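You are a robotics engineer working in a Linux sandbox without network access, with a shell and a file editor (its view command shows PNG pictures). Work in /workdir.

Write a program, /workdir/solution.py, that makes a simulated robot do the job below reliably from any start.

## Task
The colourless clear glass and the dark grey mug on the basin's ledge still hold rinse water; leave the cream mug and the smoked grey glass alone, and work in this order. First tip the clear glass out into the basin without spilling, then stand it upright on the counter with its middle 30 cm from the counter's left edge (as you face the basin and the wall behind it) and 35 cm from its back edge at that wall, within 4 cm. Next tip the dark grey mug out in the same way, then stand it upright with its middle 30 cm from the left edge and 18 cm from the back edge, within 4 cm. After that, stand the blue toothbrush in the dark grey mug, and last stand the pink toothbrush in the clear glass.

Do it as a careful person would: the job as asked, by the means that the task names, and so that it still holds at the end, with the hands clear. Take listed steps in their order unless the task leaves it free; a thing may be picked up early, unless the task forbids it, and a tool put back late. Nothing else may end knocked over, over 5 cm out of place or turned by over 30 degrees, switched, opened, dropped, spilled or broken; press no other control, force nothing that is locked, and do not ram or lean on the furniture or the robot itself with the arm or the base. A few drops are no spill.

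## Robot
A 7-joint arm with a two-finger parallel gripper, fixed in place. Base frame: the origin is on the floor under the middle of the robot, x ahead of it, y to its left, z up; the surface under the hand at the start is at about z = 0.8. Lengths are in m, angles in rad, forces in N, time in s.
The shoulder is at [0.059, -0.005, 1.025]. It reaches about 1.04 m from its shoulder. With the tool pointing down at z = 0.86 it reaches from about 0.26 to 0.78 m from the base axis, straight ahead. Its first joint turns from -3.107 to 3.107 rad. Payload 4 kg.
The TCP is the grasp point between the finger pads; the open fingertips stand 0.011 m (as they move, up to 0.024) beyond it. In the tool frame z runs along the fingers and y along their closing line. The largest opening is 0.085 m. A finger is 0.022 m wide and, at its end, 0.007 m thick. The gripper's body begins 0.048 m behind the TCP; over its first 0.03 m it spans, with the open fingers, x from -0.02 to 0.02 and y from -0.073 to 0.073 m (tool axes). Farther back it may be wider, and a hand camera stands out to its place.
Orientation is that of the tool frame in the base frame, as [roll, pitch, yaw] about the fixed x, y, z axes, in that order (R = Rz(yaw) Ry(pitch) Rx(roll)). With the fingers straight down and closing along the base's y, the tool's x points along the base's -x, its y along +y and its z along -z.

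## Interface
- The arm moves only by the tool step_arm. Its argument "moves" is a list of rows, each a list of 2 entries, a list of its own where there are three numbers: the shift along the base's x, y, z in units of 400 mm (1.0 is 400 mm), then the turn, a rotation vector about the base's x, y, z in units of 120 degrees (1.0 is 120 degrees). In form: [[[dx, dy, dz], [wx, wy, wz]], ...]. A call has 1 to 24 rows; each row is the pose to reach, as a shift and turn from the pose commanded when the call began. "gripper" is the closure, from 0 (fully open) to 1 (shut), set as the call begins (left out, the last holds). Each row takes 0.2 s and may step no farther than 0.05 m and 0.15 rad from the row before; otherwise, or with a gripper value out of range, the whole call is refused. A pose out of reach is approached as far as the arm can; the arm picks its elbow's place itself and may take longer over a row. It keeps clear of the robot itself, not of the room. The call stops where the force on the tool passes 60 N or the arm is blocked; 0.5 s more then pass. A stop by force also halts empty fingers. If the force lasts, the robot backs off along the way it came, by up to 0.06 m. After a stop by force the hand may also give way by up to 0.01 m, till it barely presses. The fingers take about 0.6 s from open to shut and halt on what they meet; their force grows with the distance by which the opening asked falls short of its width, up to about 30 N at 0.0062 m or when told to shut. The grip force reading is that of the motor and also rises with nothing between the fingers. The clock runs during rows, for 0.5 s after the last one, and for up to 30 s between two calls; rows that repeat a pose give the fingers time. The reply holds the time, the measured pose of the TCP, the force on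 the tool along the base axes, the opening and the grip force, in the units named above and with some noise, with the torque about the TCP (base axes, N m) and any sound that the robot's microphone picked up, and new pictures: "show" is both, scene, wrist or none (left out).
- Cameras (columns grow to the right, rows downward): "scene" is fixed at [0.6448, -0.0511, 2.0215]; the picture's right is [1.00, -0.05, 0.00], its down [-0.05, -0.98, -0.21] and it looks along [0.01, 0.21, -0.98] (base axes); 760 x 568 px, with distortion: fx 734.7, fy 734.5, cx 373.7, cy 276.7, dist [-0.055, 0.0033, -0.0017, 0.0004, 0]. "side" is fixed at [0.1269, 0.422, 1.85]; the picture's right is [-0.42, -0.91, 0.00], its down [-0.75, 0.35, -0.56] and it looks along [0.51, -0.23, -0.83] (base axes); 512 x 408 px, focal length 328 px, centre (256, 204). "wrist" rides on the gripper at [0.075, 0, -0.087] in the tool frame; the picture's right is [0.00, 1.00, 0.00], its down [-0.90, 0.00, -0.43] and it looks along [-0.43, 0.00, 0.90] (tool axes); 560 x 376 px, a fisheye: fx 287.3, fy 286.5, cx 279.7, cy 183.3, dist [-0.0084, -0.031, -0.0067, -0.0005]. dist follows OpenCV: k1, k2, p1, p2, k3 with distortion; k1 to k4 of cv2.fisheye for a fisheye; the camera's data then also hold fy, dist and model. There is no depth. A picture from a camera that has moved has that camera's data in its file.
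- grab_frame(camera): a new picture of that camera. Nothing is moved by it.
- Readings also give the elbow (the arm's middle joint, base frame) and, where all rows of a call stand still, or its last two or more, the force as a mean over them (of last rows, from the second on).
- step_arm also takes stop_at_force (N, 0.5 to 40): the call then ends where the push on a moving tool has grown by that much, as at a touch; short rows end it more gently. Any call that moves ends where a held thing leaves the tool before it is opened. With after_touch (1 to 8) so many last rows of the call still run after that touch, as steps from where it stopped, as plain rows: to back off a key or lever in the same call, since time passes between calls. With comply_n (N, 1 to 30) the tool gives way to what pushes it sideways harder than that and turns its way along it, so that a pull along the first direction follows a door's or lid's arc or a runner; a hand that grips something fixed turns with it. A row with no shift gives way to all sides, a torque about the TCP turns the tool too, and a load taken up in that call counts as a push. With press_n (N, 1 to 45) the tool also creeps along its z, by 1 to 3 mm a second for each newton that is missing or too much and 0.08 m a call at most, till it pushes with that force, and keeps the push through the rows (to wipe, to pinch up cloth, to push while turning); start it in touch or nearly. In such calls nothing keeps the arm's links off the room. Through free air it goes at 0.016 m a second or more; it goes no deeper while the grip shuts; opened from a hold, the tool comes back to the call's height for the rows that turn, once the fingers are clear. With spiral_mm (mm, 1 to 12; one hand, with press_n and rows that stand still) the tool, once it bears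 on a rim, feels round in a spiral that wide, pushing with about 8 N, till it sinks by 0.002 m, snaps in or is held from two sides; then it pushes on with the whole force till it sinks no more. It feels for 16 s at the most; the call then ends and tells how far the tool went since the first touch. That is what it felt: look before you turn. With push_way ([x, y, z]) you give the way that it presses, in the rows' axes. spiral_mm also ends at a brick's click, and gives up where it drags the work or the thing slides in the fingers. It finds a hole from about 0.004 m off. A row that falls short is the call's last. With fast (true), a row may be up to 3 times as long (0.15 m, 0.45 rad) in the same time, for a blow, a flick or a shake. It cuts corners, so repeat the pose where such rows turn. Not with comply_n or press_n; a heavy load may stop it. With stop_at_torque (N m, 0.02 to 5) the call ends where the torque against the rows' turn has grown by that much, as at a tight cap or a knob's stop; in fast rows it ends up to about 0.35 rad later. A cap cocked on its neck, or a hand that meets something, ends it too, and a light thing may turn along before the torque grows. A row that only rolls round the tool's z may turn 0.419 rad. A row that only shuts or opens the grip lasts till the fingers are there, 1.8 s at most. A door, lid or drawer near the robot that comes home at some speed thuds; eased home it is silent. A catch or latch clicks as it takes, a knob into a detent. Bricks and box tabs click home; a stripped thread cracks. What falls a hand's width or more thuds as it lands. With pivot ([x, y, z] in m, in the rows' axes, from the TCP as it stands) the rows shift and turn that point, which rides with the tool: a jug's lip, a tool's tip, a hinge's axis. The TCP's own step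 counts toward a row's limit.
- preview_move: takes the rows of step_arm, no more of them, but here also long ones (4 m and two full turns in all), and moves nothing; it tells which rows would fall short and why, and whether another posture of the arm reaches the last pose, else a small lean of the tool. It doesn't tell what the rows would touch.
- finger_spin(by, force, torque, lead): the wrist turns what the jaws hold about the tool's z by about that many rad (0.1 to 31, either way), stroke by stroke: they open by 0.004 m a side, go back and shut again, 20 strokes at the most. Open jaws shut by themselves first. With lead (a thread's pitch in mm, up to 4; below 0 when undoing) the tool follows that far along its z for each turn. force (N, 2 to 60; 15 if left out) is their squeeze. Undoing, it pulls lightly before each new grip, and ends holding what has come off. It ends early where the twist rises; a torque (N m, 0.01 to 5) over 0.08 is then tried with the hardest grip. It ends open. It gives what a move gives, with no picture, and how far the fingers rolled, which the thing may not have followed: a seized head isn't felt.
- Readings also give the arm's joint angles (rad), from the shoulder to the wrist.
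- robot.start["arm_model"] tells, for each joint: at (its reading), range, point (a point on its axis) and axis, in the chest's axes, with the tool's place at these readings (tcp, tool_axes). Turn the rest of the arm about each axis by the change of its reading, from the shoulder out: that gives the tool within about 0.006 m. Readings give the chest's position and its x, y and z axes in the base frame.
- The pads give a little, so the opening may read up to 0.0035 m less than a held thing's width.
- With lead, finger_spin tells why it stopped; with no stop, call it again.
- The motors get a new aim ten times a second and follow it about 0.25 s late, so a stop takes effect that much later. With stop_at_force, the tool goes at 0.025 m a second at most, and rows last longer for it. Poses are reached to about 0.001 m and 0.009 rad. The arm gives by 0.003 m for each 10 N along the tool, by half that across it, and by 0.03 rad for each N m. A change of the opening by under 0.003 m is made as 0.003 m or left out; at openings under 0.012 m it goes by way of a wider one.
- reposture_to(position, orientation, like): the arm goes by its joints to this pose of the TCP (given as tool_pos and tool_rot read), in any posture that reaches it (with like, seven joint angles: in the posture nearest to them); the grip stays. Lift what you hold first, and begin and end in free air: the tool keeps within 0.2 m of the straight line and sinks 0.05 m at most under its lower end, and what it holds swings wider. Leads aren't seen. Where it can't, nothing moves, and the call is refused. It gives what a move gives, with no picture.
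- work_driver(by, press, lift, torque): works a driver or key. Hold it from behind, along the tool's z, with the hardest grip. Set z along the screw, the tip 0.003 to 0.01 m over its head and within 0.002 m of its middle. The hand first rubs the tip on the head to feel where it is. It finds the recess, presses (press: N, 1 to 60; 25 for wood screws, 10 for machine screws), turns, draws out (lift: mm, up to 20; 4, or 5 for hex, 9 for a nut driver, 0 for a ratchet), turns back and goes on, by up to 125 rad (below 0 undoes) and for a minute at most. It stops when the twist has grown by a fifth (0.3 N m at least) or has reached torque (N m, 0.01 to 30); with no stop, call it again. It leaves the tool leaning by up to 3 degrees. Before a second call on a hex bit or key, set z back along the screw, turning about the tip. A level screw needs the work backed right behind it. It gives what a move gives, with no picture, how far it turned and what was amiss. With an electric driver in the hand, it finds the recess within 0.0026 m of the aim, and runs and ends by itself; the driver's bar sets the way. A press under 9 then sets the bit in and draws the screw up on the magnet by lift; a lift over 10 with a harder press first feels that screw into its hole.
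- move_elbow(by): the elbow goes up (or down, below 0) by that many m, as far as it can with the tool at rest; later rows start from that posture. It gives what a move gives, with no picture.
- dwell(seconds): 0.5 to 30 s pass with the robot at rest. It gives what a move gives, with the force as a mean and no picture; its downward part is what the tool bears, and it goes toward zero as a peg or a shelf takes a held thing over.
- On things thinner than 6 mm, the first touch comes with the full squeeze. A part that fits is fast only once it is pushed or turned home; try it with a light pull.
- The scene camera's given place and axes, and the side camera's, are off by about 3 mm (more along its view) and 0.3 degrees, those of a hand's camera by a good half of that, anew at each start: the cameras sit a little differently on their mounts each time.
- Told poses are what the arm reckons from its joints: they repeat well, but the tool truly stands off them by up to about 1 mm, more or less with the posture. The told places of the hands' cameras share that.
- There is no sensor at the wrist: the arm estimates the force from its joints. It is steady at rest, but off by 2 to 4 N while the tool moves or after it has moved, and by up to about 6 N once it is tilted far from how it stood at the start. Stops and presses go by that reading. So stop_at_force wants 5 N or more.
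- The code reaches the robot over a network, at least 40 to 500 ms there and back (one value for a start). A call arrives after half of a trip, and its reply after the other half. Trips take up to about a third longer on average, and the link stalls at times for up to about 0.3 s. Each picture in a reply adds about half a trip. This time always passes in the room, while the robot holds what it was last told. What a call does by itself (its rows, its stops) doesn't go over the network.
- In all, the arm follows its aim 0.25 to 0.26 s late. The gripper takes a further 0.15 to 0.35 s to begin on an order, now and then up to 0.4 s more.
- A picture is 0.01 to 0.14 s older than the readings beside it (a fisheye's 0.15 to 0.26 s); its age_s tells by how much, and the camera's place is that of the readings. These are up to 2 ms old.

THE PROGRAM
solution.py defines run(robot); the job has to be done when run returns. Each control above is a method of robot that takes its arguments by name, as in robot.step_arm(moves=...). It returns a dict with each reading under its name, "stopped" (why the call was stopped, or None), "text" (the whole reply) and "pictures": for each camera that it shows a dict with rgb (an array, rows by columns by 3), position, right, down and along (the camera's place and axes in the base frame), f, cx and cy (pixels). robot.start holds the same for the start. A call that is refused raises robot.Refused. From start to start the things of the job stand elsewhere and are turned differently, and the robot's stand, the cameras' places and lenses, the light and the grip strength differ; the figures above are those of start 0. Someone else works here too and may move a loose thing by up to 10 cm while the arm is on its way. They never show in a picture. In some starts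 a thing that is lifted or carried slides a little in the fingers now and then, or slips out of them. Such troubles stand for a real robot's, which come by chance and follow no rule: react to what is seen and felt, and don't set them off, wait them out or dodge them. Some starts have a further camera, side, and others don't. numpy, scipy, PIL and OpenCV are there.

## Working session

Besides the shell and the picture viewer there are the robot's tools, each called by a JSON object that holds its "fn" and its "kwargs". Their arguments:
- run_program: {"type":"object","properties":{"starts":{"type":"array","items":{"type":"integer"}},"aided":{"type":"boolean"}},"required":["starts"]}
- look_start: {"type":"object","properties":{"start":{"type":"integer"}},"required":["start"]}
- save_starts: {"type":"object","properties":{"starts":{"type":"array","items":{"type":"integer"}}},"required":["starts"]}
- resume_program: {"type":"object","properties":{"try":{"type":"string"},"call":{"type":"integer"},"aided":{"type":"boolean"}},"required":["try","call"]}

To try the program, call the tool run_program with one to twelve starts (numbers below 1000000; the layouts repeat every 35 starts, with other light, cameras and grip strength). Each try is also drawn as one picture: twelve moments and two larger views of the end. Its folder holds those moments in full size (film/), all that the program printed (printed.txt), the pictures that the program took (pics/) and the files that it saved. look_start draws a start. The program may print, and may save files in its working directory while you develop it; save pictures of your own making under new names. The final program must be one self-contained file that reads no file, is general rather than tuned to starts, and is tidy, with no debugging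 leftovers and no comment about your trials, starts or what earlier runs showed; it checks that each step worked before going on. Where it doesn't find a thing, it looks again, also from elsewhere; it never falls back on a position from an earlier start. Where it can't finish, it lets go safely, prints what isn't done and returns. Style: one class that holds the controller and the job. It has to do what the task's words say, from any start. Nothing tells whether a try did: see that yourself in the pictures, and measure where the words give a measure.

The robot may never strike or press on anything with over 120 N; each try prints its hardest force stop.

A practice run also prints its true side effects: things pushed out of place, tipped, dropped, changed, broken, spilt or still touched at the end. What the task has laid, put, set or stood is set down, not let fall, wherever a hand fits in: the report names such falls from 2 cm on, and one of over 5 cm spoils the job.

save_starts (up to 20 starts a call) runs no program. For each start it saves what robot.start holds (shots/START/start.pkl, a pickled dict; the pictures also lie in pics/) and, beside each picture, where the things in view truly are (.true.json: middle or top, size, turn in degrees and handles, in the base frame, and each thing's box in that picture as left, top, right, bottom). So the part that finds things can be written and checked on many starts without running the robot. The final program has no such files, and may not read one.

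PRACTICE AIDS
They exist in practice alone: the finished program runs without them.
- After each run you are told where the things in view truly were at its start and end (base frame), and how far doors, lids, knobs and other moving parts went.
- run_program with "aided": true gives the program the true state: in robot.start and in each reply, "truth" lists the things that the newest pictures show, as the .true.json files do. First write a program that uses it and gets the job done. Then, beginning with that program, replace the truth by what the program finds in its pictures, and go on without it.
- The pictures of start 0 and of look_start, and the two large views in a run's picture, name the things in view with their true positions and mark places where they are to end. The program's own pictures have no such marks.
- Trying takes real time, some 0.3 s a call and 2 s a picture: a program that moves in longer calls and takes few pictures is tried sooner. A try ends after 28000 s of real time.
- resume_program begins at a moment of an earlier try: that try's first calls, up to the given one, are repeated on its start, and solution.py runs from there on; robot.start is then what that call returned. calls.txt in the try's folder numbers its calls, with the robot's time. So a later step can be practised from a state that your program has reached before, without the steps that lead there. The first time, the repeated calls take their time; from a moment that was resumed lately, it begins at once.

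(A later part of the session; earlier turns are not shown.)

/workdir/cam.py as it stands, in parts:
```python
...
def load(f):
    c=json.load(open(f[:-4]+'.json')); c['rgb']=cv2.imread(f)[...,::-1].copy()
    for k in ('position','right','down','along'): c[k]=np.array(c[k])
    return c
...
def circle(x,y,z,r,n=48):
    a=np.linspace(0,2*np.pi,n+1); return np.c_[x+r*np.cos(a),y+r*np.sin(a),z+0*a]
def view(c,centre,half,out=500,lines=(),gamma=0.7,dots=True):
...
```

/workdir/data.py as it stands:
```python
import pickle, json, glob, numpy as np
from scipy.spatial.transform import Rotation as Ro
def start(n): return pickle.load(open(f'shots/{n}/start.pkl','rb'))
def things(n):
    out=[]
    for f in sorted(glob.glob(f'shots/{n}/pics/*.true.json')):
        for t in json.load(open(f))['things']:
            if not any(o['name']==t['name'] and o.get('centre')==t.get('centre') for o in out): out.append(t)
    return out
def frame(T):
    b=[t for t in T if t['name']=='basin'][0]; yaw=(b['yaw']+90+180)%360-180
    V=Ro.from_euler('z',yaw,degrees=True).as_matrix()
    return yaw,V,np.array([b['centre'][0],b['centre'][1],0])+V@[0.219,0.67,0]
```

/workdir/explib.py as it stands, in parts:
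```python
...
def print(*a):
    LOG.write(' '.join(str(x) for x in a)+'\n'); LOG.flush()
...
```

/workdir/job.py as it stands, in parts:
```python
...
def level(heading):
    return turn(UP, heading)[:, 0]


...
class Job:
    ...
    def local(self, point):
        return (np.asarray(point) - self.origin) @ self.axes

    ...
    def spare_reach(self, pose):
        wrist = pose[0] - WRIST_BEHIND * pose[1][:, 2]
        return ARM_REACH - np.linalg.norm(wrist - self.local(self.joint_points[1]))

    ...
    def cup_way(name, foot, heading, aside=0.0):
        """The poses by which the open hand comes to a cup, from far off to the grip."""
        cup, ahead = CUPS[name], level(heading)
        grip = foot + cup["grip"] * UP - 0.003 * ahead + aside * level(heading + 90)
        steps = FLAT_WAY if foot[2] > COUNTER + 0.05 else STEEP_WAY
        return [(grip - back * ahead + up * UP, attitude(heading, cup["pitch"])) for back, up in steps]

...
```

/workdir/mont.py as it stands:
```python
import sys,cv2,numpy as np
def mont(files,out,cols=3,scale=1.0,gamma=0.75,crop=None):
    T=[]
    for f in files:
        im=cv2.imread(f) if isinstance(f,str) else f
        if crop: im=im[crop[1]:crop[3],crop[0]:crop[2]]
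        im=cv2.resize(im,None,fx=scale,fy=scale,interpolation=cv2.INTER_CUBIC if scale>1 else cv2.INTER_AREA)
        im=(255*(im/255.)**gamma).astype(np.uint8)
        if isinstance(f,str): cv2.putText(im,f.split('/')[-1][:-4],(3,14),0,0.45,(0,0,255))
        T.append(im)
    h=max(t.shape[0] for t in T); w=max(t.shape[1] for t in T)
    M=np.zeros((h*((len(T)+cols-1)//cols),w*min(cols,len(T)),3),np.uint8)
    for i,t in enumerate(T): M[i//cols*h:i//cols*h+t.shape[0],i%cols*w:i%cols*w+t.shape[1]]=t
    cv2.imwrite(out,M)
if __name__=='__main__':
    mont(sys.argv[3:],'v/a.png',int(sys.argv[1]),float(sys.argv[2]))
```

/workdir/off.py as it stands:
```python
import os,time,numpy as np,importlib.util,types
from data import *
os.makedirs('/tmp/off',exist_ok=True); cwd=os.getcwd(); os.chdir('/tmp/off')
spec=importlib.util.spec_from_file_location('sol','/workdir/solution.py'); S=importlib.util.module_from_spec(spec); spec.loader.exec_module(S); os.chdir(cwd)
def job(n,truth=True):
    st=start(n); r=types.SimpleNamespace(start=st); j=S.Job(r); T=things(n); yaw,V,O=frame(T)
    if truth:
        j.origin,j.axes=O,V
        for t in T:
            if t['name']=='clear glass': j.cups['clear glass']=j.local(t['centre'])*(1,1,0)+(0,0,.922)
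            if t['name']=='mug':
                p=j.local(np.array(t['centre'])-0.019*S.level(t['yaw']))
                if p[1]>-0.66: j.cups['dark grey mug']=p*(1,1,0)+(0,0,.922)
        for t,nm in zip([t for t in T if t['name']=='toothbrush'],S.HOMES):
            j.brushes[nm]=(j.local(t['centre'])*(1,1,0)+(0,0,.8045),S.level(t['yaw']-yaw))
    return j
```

View /workdir/v/a.png

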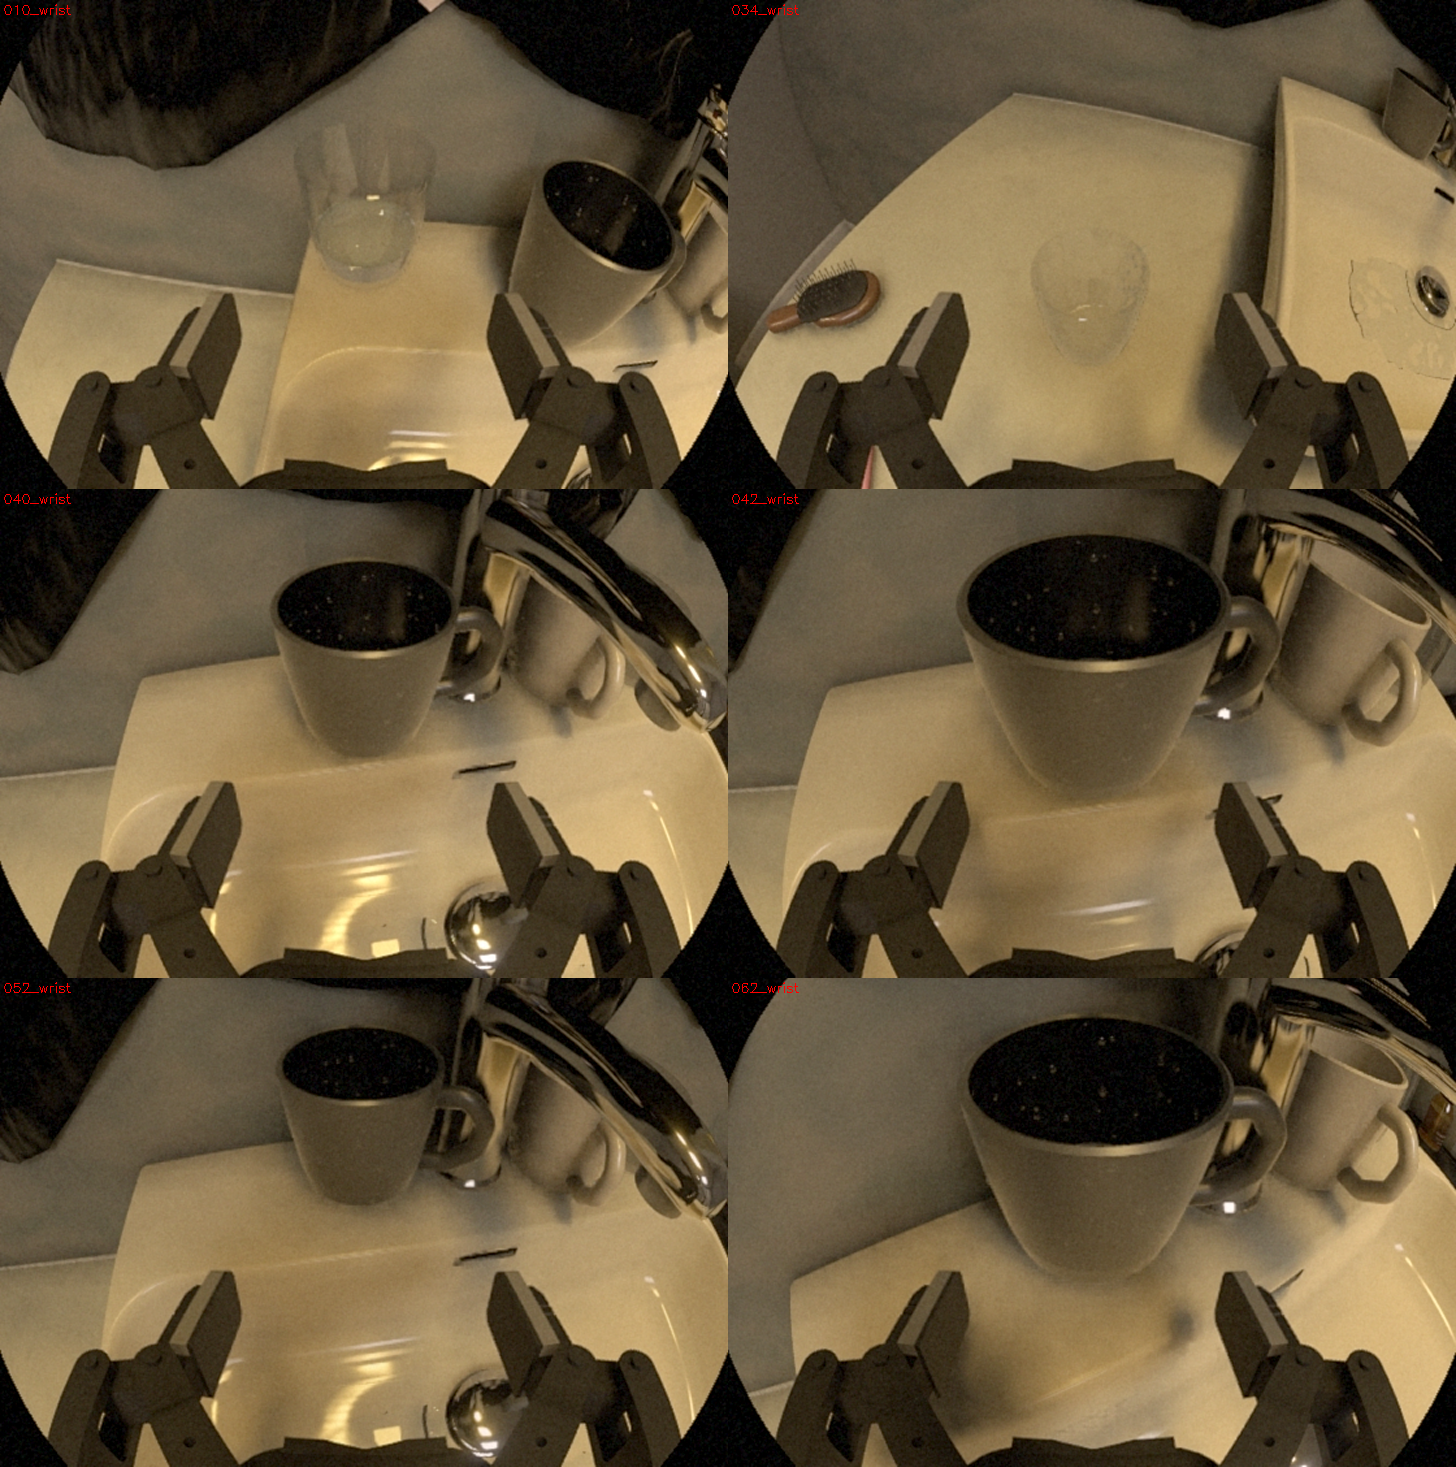

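```bash
cd /workdir; cut -c1-170 runs/007_start3/log.txt | sed -n '52,200p' | sed 's/_run_code\///; s/settle_brush\///'
```

```text
45 stand_cup/grip t112 [-0.183 -0.298  0.824] F [ 2 -1  0] w85.3 q [ 1.1  1.7  1.6  0.8 -0.7  0.8 -1.2] 
46 stand_cup/shift/glide t115 [-0.263 -0.257  0.954] F [ 3 -1  0] w85.3 q [ 1.3  1.5  1.6  1.  -0.6  0.9 -1. ] 
47 settle_cup/picture pic wrist
   cup dark grey mug [-0.1796 -0.2992  0.8   ]
48 measure_brush/swing t118 [-0.283 -0.379  1.001] F [2 1 0] w85.3 q [ 1.2  1.   1.2  1.3 -0.3  0.7 -0.9] 
49 measure_brush/swing t119 [-0.368 -0.387  0.982] F [ 1 -1 -1] w85.3 q [ 1.1  0.6  0.8  1.7 -0.1  0.5 -0.7] 
50 measure_brush/swing t121 [-0.497 -0.33   0.977] F [ 0 -1 -1] w85.3 q [ 1.1  0.3  0.4  2.   0.2  0.3 -0.5] 
51 measure_brush/picture pic wrist
52 measure_brush/glide t123 [-0.468 -0.406  0.979] F [ 1 -1  0] w85.3 q [ 0.6  0.2  0.2  2.   0.   0.3 -0.1] 
53 measure_brush/picture pic wrist
   brush blue toothbrush (array([-0.376 , -0.393 ,  0.8045]), array([0.9511, 0.309 , 0.    ]))
54 take_brush/grip t124 [-0.468 -0.406  0.978] F [ 0 -1  0] w28.3 q [ 0.6  0.2  0.2  2.   0.   0.3 -0.1] 
55 take_brush/swing t126 [-0.503 -0.434  0.958] F [ 1 -1  0] w28.3 q [ 0.7  0.2  0.3  2.2  0.1  0.1 -0.2] 
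56 take_brush/glide t127 [-0.486 -0.429  0.874] F [1 1 1] w28.3 q [ 0.6  0.4  0.2  2.3  0.  -0.2 -0.2] 
57 take_brush/recheck_brush/picture pic wrist
   recheck [0. 0. 0.]
58 take_brush/glide t128 [-0.469 -0.423  0.851] F [ 1 -1  1] w28.3 q [ 0.6  0.5  0.2  2.2  0.  -0.2 -0.2] 
59 take_brush/glide t130 [-0.453 -0.418  0.826] F [1 0 2] w28.3 q [ 0.5  0.6  0.2  2.2  0.1 -0.3 -0.2] 
60 take_brush/grip t132 [-0.453 -0.418  0.826] F [2 0 2] w14.3 q [ 0.5  0.6  0.2  2.2  0.1 -0.3 -0.2] 
61 move_brush_clear/shift/glide t134 [-0.542 -0.418  0.837] F [3 1 0] w14.3 q [ 0.8  0.5  0.3  2.4 -0.1 -0.4 -0.2] 
62 lay_brush_down/touch_down/glide t136 [-0.542 -0.418  0.826] F [2 0 1] w14.3 q [ 0.8  0.5  0.3  2.4 -0.1 -0.4 -0.2] 
63 move_brush_clear/lay_brush_down/grip t137 [-0.542 -0.418  0.826] F [ 2  0 -1] w28.1 q [ 0.8  0.5  0.3  2.4 -0.1 -0.4 -0.2] 
64 rise/shift/glide t140 [-0.57  -0.428  1.012] F [1 1 0] w28.1 q [ 1.7 -0.1  1.   2.3  0.7  0.5 -0.9] 
65 measure_brush/swing t143 [-0.574 -0.383  1.014] F [ 1 -1  1] w28.1 q [ 1.4 -0.   0.6  2.2  0.8  0.4 -1. ] 
66 measure_brush/swing t145 [-0.59  -0.336  0.977] F [1 0 0] w28.1 q [ 0.8  0.1 -0.   2.2  0.8  0.4 -1.1] 
67 measure_brush/picture pic wrist
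68 measure_brush/glide t146 [-0.557 -0.411  0.978] F [ 2  0 -2] w28.1 q [ 0.5  0.1 -0.   2.2  0.4  0.2 -0.6] 
69 measure_brush/picture pic wrist
   brush blue toothbrush (array([-0.466 , -0.393 ,  0.8045]), array([0.9511, 0.309 , 0.    ]))
70 take_brush/grip t148 [-0.557 -0.411  0.979] F [ 2  0 -2] w28.1 q [ 0.5  0.1 -0.   2.2  0.4  0.2 -0.6] 
71 take_brush/swing t150 [-0.5   -0.399  0.977] F [1 0 0] w28.1 q [ 0.5  0.3 -0.1  1.9  0.4  0.6 -0.5] 
72 take_brush/swing t151 [-0.475 -0.376  0.974] F [ 1  0 -1] w28.1 q [ 0.6  0.5  0.   1.5  0.3  1.  -0.4] 
73 take_brush/glide t153 [-0.469 -0.378  0.885] F [2 0 0] w28.1 q [ 0.6  0.6  0.   1.7  0.3  0.8 -0.5] 
74 take_brush/recheck_brush/picture pic wrist
   recheck [0. 0. 0.]
75 take_brush/glide t154 [-0.46  -0.382  0.857] F [ 2 -2  0] w28.1 q [ 0.6  0.6  0.   1.7  0.3  0.7 -0.5] 
76 take_brush/glide t156 [-0.453 -0.385  0.828] F [-1  0  2] w28.1 q [ 0.6  0.7  0.1  1.7  0.3  0.6 -0.5] 
77 take_brush/grip t158 [-0.453 -0.385  0.827] F [1 0 0] w11.2 q [ 0.6  0.7  0.1  1.7  0.3  0.6 -0.5] 
78 put_brush_in/shift/glide t159 [-0.461 -0.382  0.882] F [2 1 0] w11.2 q [ 0.6  0.6  0.   1.6  0.3  0.8 -0.4] 
79 put_brush_in/swing t161 [-0.578 -0.298  0.88 ] F [ 1 -1  0] w11.2 q [ 0.7  0.6  0.   1.6  0.   0.9 -0.4] 
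80 put_brush_in/swing t163 [-0.507 -0.242  0.883] F [0 0 0] w11.2 q [ 0.7  0.6 -0.   1.8 -0.1  0.4 -0.2] 
81 put_brush_in/swing t166 [-0.43  -0.24   0.934] F [ 2  0 -1] w10.9 q [ 0.7  0.5  0.   1.9 -0.2 -0.2  0. ] 
82 put_brush_in/swing t168 [-0.374 -0.3    1.02 ] F [1 1 1] w10.9 q [ 0.6  0.5  0.   2.1 -0.4 -0.7  0.2] 
83 put_brush_in/picture pic wrist
   held (array([-0.019 , -0.    ,  0.0196]), array([0.9781, 0.    , 0.2079])) true [-0.0183  0.0006  0.0166] [0.9928 0.0033 0.1196]
   cup dark grey mug [-0.1796 -0.2992  0.8   ]
84 put_brush_in/glide t170 [-0.156 -0.291  1.026] F [1 0 0] w10.9 q [ 0.4  0.8 -0.   1.5 -0.1 -0.5  0.1] 
85 put_brush_in/picture pic wrist
   held (array([-0.019 , -0.    ,  0.0196]), array([0.9781, 0.    , 0.2079])) true [-0.0202  0.0003  0.0156] [0.9965 0.009  0.0834]
86 put_brush_in/glide t172 [-0.156 -0.29   1.008] F [1 0 1] w10.9 q [ 0.4  0.9 -0.   1.5 -0.1 -0.5  0.1] 
87 put_brush_in/glide t176 [-0.17  -0.296  0.92 ] F [ 4  1 -1] w10.9 q [ 0.4  1.  -0.   1.5 -0.1 -0.8  0.1] 
88 put_brush_in/grip t177 [-0.17  -0.296  0.92 ] F [4 1 0] w28.3 q [ 0.4  1.  -0.   1.5 -0.1 -0.8  0.1] 
89 put_brush_in/shift/glide t179 [-0.252 -0.328  1.   ] F [2 0 0] w28.3 q [ 0.4  0.7 -0.1  1.9 -0.1 -0.8  0.1] 
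90 rise/shift/glide t181 [-0.297 -0.346  1.013] F [2 0 0] w28.3 q [ 0.4  0.7 -0.1  2.  -0.1 -0.9  0.1] 
91 measure_brush/swing t183 [-0.262 -0.288  0.975] F [0 0 1] w28.3 q [ 0.5  0.7  0.   1.7 -0.1 -0.4 -0. ] 
92 measure_brush/swing t186 [-0.256 -0.249  0.963] F [2 0 0] w28.3 q [ 0.6  0.7  0.1  1.4 -0.1  0.2 -0. ] 
93 measure_brush/swing t188 [-0.278 -0.23   0.978] F [2 1 1] w28.3 q [ 0.6  0.8  0.2  1.1  0.   0.7 -0.2] 
94 measure_brush/picture pic wrist
95 measure_brush/glide t189 [-0.249 -0.305  0.978] F [2 1 1] w28.3 q [ 0.5  0.7  0.1  1.2 -0.   0.6 -0.1] 
96 measure_brush/picture pic wrist
   brush blue toothbrush (array([-0.154, -0.291,  0.882]), array([0.5185, 0.2074, 0.8296]))
97 measure_brush/swing t192 [-0.488 -0.262  0.995] F [ 1 -1  0] w28.3 q [ 0.8  0.4  0.   1.7  0.4  0.5 -0.7] 
98 measure_brush/swing t195 [-0.699 -0.322  0.978] F [2 0 0] w28.3 q [ 1.1 -0.  -0.   2.3  0.9  0.4 -1.4] 
99 measure_brush/picture pic wrist
100 measure_brush/glide t196 [-0.658 -0.391  0.978] F [1 1 0] w28.3 q [ 1.  -0.1  0.2  2.4  0.6  0.3 -0.8] 
101 measure_brush/picture pic wrist
   brush pink toothbrush (array([-0.569 , -0.361 ,  0.8045]), array([0.342 , 0.9397, 0.    ]))
102 take_brush/grip t197 [-0.658 -0.391  0.978] F [ 1  1 -1] w28.3 q [ 1.  -0.1  0.2  2.4  0.6  0.3 -0.8] 
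103 take_brush/swing t200 [-0.578 -0.38   0.985] F [1 0 0] w28.3 q [ 0.9  0.2  0.1  2.   0.3  0.7 -0.1] 
104 take_brush/swing t203 [-0.558 -0.331  0.975] F [ 1 -1  0] w28.3 q [ 0.6  0.5 -0.   1.5  0.   1.2  0.6] 
105 take_brush/glide t205 [-0.559 -0.331  0.886] F [ 1 -1  0] w28.3 q [ 0.6  0.6 -0.   1.6  0.   0.9  0.6] 
106 take_brush/recheck_brush/picture pic wrist
   recheck [0. 0. 0.]
107 take_brush/glide t206 [-0.558 -0.331  0.856] F [ 0 -1  1] w28.3 q [ 0.6  0.6 -0.   1.7  0.   0.9  0.6] 
108 take_brush/glide t208 [-0.558 -0.331  0.825] F [0 1 0] w28.3 q [ 0.6  0.7 -0.1  1.7  0.   0.8  0.5] 
109 take_brush/grip t209 [-0.558 -0.331  0.825] F [0 1 0] w9.6 q [ 0.6  0.7 -0.1  1.7  0.   0.8  0.5] 
110 put_brush_in/shift/glide t211 [-0.558 -0.331  0.881] F [ 0  0 -1] w0.0 q [ 0.6  0.6 -0.1  1.6  0.   0.9  0.5] ['stopped in row 6: the held thing left the tool; the co
111 rise/shift/glide t213 [-0.558 -0.331  1.012] F [0 0 0] w0.0 q [ 0.6  0.4 -0.1  1.4  0.   1.3  0.6] 
112 measure_brush/survey/swing t217 [-0.597 -0.367  1.067] F [1 0 0] w0.0 q [ 0.9  0.2 -0.   1.7  0.4  1.2 -0.5] 
113 measure_brush/survey/swing t220 [-0.62 -0.38  1.13] F [1 0 1] w0.0 q [ 1.1 -0.1 -0.1  2.   0.8  1.1 -1.5] 
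114 measure_brush/survey/picture pic wrist
115 measure_brush/swing t223 [-0.699 -0.318  0.978] F [ 2  0 -1] w0.0 q [ 1.  -0.  -0.1  2.3  0.9  0.4 -1.3] 
116 measure_brush/picture pic wrist
117 measure_brush/glide t224 [-0.658 -0.385  0.978] F [0 1 0] w0.0 q [ 0.9 -0.1  0.1  2.4  0.6  0.3 -0.8] 
118 measure_brush/picture pic wrist
   brush pink toothbrush (array([-0.569 , -0.355 ,  0.8045]), array([0.3584, 0.9336, 0.    ]))
119 take_brush/grip t226 [-0.658 -0.385  0.978] F [0 1 0] w28.1 q [ 0.9 -0.1  0.1  2.4  0.6  0.3 -0.8] 
120 take_brush/swing t229 [-0.579 -0.372  0.982] F [1 0 0] w28.1 q [ 0.8  0.2  0.   1.9  0.3  0.7 -0.1] 
121 take_brush/swing t232 [-0.557 -0.326  0.976] F [ 2 -1  1] w28.1 q [ 0.6  0.5 -0.   1.5  0.   1.2  0.5] 
122 take_brush/glide t233 [-0.557 -0.325  0.885] F [ 0 -1  0] w28.1 q [ 0.6  0.6 -0.1  1.6  0.   1.   0.5] 
123 take_brush/recheck_brush/picture pic wrist
   recheck [0. 0. 0.]
124 take_brush/glide t234 [-0.558 -0.325  0.855] F [0 0 0] w28.1 q [ 0.6  0.6 -0.   1.7  0.   0.9  0.5] 
125 take_brush/glide t236 [-0.557 -0.326  0.826] F [ 1  1 -1] w28.1 q [ 0.6  0.7 -0.   1.7  0.   0.8  0.5] 
126 take_brush/grip t238 [-0.558 -0.326  0.826] F [2 0 0] w9.6 q [ 0.6  0.7 -0.1  1.7  0.   0.8  0.5] 
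127 put_brush_in/shift/glide t239 [-0.558 -0.325  0.881] F [ 0 -1  0] w9.6 q [ 0.6  0.6 -0.   1.6  0.   0.9  0.5] 
128 put_brush_in/swing t242 [-0.577 -0.3    0.88 ] F [ 0 -2  0] w9.6 q [ 0.7  0.6  0.   1.6 -0.   0.9 -0.2] 
129 put_brush_in/swing t244 [-0.588 -0.262  0.89 ] F [ 0 -2  0] w0.0 q [ 0.8  0.5  0.1  1.7 -0.1  0.8 -0.2] ['stopped: the held thing left the tool; the comm
130 rise/shift/glide t246 [-0.593 -0.269  1.012] F [ 0  1 -1] w0.0 q [ 0.8  0.4  0.1  1.5 -0.1  1.1 -0.2] 
131 measure_brush/survey/swing t248 [-0.619 -0.339  1.06 ] F [ 0 -1 -1] w0.0 q [ 1.   0.1  0.1  1.8  0.4  1.1 -0.9] 
132 measure_brush/survey/swing t251 [-0.62 -0.38  1.13] F [ 1  1 -1] w0.0 q [ 1.1 -0.1 -0.   2.   0.8  1.1 -1.5] 
133 measure_brush/survey/picture pic wrist
134 measure_brush/swing t254 [-0.754 -0.261  0.978] F [ 1 -1  0] w0.0 q [ 1.2  0.  -0.1  2.3  0.9  0.4 -1.3] 
135 measure_brush/picture pic wrist
136 measure_brush/glide t255 [-0.7   -0.319  0.978] F [1 1 0] w0.0 q [ 1.1 -0.   0.   2.4  0.6  0.3 -0.8] 
137 measure_brush/picture pic wrist
   brush pink toothbrush (array([-0.619 , -0.273 ,  0.8045]), array([0.809 , 0.5878, 0.    ]))
138 take_brush/grip t257 [-0.7   -0.319  0.978] F [1 1 0] w28.1 q [ 1.1 -0.   0.   2.4  0.6  0.3 -0.8] 
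139 take_brush/swing t259 [-0.613 -0.298  0.981] F [1 0 0] w28.1 q [ 0.9  0.2  0.   1.9  0.3  0.7 -0.5] 
140 take_brush/swing t261 [-0.593 -0.254  0.975] F [ 0 -2  0] w28.1 q [ 0.8  0.5 -0.   1.4  0.   1.2 -0.2] 
141 take_brush/glide t262 [-0.594 -0.255  0.885] F [ 1 -1 -1] w28.1 q [ 0.8  0.6 -0.   1.5  0.   1.  -0.2] 
142 take_brush/recheck_brush/picture pic wrist
   recheck [0. 0. 0.]
143 take_brush/glide t264 [-0.593 -0.254  0.855] F [ 1 -2  0] w28.1 q [ 0.8  0.7 -0.   1.6  0.   0.9 -0.2] 
144 take_brush/glide t266 [-0.593 -0.254  0.826] F [-1  0  1] w28.1 q [ 0.8  0.7 -0.   1.6  0.   0.8 -0.2] 
145 take_brush/grip t267 [-0.593 -0.254  0.826] F [ 0 -1  1] w9.6 q [ 0.8  0.7 -0.   1.6  0.   0.8 -0.2] 
146 put_brush_in/shift/glide t269 [-0.593 -0.254  0.881] F [-1 -1 -1] w9.6 q [ 0.8  0.6 -0.   1.6  0.   1.  -0.2] 
147 put_brush_in/swing t270 [-0.577 -0.3    0.881] F [2 1 0] w9.6 q [ 0.7  0.6  0.   1.6 -0.   0.9 -0.2] 
148 put_brush_in/swing t273 [-0.588 -0.211  0.947] F [0 0 0] w9.6 q [ 0.8  0.3 -0.   2.  -0.4  0.2  0.2] 
149 put_brush_in/swing t276 [-0.553 -0.315  1.034] F [ 2  1 -1] w9.6 q [ 0.9  0.1  0.   2.4 -0.9 -0.4  0.6] 
150 put_brush_in/picture pic wrist
   held (array([-0.0322, -0.    ,  0.0213]), array([1., 0., 0.])) true [-0.0316  0.0001  0.0173] [ 0.9949 -0.0095 -0.1   ]
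   cup clear glass [-0.369 -0.3    0.8  ]
151 put_brush_in/glide t279 [-0.338 -0.284  1.039] F [1 0 0] w9.6 q [ 0.5  0.5 -0.1  1.9 -0.2 -0.4  0.2] 
152 put_brush_in/picture pic wrist
   held (array([-0.0322, -0.    ,  0.0213]), array([1., 0., 0.])) true [-0.0326  0.0003  0.0168] [ 0.9937  0.013  -0.111 ]
153 put_brush_in/glide t280 [-0.339 -0.284  1.022] F [0 1 1] w9.6 q [ 0.5  0.5 -0.1  1.9 -0.2 -0.4  0.2] 
154 put_brush_in/glide t284 [-0.351 -0.292  0.936] F [3 0 0] w9.6 q [ 0.4  0.7 -0.1  2.  -0.2 -0.7  0.2] 
155 put_brush_in/grip t285 [-0.351 -0.292  0.936] F [3 0 1] w28.1 q [ 0.4  0.7 -0.1  2.  -0.2 -0.7  0.2] 
156 put_brush_in/shift/glide t288 [-0.425 -0.328  1.034] F [1 2 0] w28.1 q [ 0.4  0.3 -0.1  2.2 -0.2 -0.5  0.2] 
157 measure_brush/swing t290 [-0.444 -0.263  0.989] F [-1  1 -2] w28.1 q [ 0.7  0.4  0.1  2.  -0.2 -0.1  0. ] 
158 measure_brush/swing t292 [-0.473 -0.241  0.978] F [ 1 -1  0] w28.1 q [ 1.   0.4  0.4  1.8  0.   0.4 -0.3] 
159 measure_brush/picture pic wrist
160 measure_brush/glide t293 [-0.438 -0.313  0.977] F [ 1  0 -2] w28.1 q [ 0.7  0.4  0.2  1.8 -0.1  0.3 -0. ] 
161 measure_brush/picture pic wrist
   brush pink toothbrush (array([-0.344, -0.288,  0.889]), array([0.4684, 0.2082, 0.8587]))
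162 rise/shift/glide t295 [-0.464 -0.325  1.019] F [ 1  1 -2] w28.1 q [ 0.8  0.3  0.3  1.8 -0.   0.4 -0.1] 
163 survey/swing t297 [-0.58  -0.334  1.048] F [ 2 -1  0] w28.1 q [ 1.   0.1  0.2  1.9  0.4  0.8 -0.8] 
164 survey/swing t300 [-0.62  -0.381  1.13 ] F [ 2  0 -1] w28.1 q [ 1.2 -0.1 -0.   2.   0.8  1.1 -1.5] 
165 survey/picture pic wrist
cpu 3.371174564
```

```bash
cd /workdir; cat > t3.py <<'E'
from off import *
import cam, cv2
from mont import mont
j=job(16); c='dark grey mug'; f=j.cups[c]
print([(h,round(j.spare_reach(j.cup_way(c,f,h)[-1]),3)) for h in range(-45,10,5)], j.local(j.joint_points[1]))
ims=[]
for fn,foot,ang in (('042',(-0.0723,-0.5961),-95),('040',(-0.0723,-0.5961),-95),('062',(-0.0434,-0.5981),-118),('052',(-0.0434,-0.5981),-118)):
    p=cam.load(f'runs/007_start16/pics/{fn}_wrist.png'); W=lambda P:j.origin+np.array(P)@j.axes.T
    foot=np.r_[foot,.922]; d=S.level(ang); a=np.radians(np.linspace(-100,100,30))
    L=[W(foot+np.outer(0.047+0.030*np.cos(a),d)+np.outer(0.047+0.027*np.sin(a),S.UP))]
    L+=[W(cam.circle(foot[0],foot[1],.922+.087,.045)),W(cam.circle(foot[0],foot[1],.922,.033))]
    for A,B,r in S.TAP: L.append(W(np.linspace(A,B,20)))
    L.append(W(cam.circle(-0.05,-0.675,.922,.026)))
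    ims.append(cam.view(p,W(foot+0.04*d+(0,0,.05)),0.11,700,L))
mont(ims,'v/a.png',2,1,1)
E
python3 t3.py
```

```text
[(-45, np.float64(-0.039)), (-40, np.float64(-0.018)), (-35, np.float64(0.002)), (-30, np.float64(0.019)), (-25, np.float64(0.035)), (-20, np.float64(0.048)), (-15, np.float64(0.059)), (-10, np.float64(0.068)), (-5, np.float64(0.073)), (0, np.float64(0.075)), (5, np.float64(0.074))] [-0.9982 -0.615   1.0249]
```

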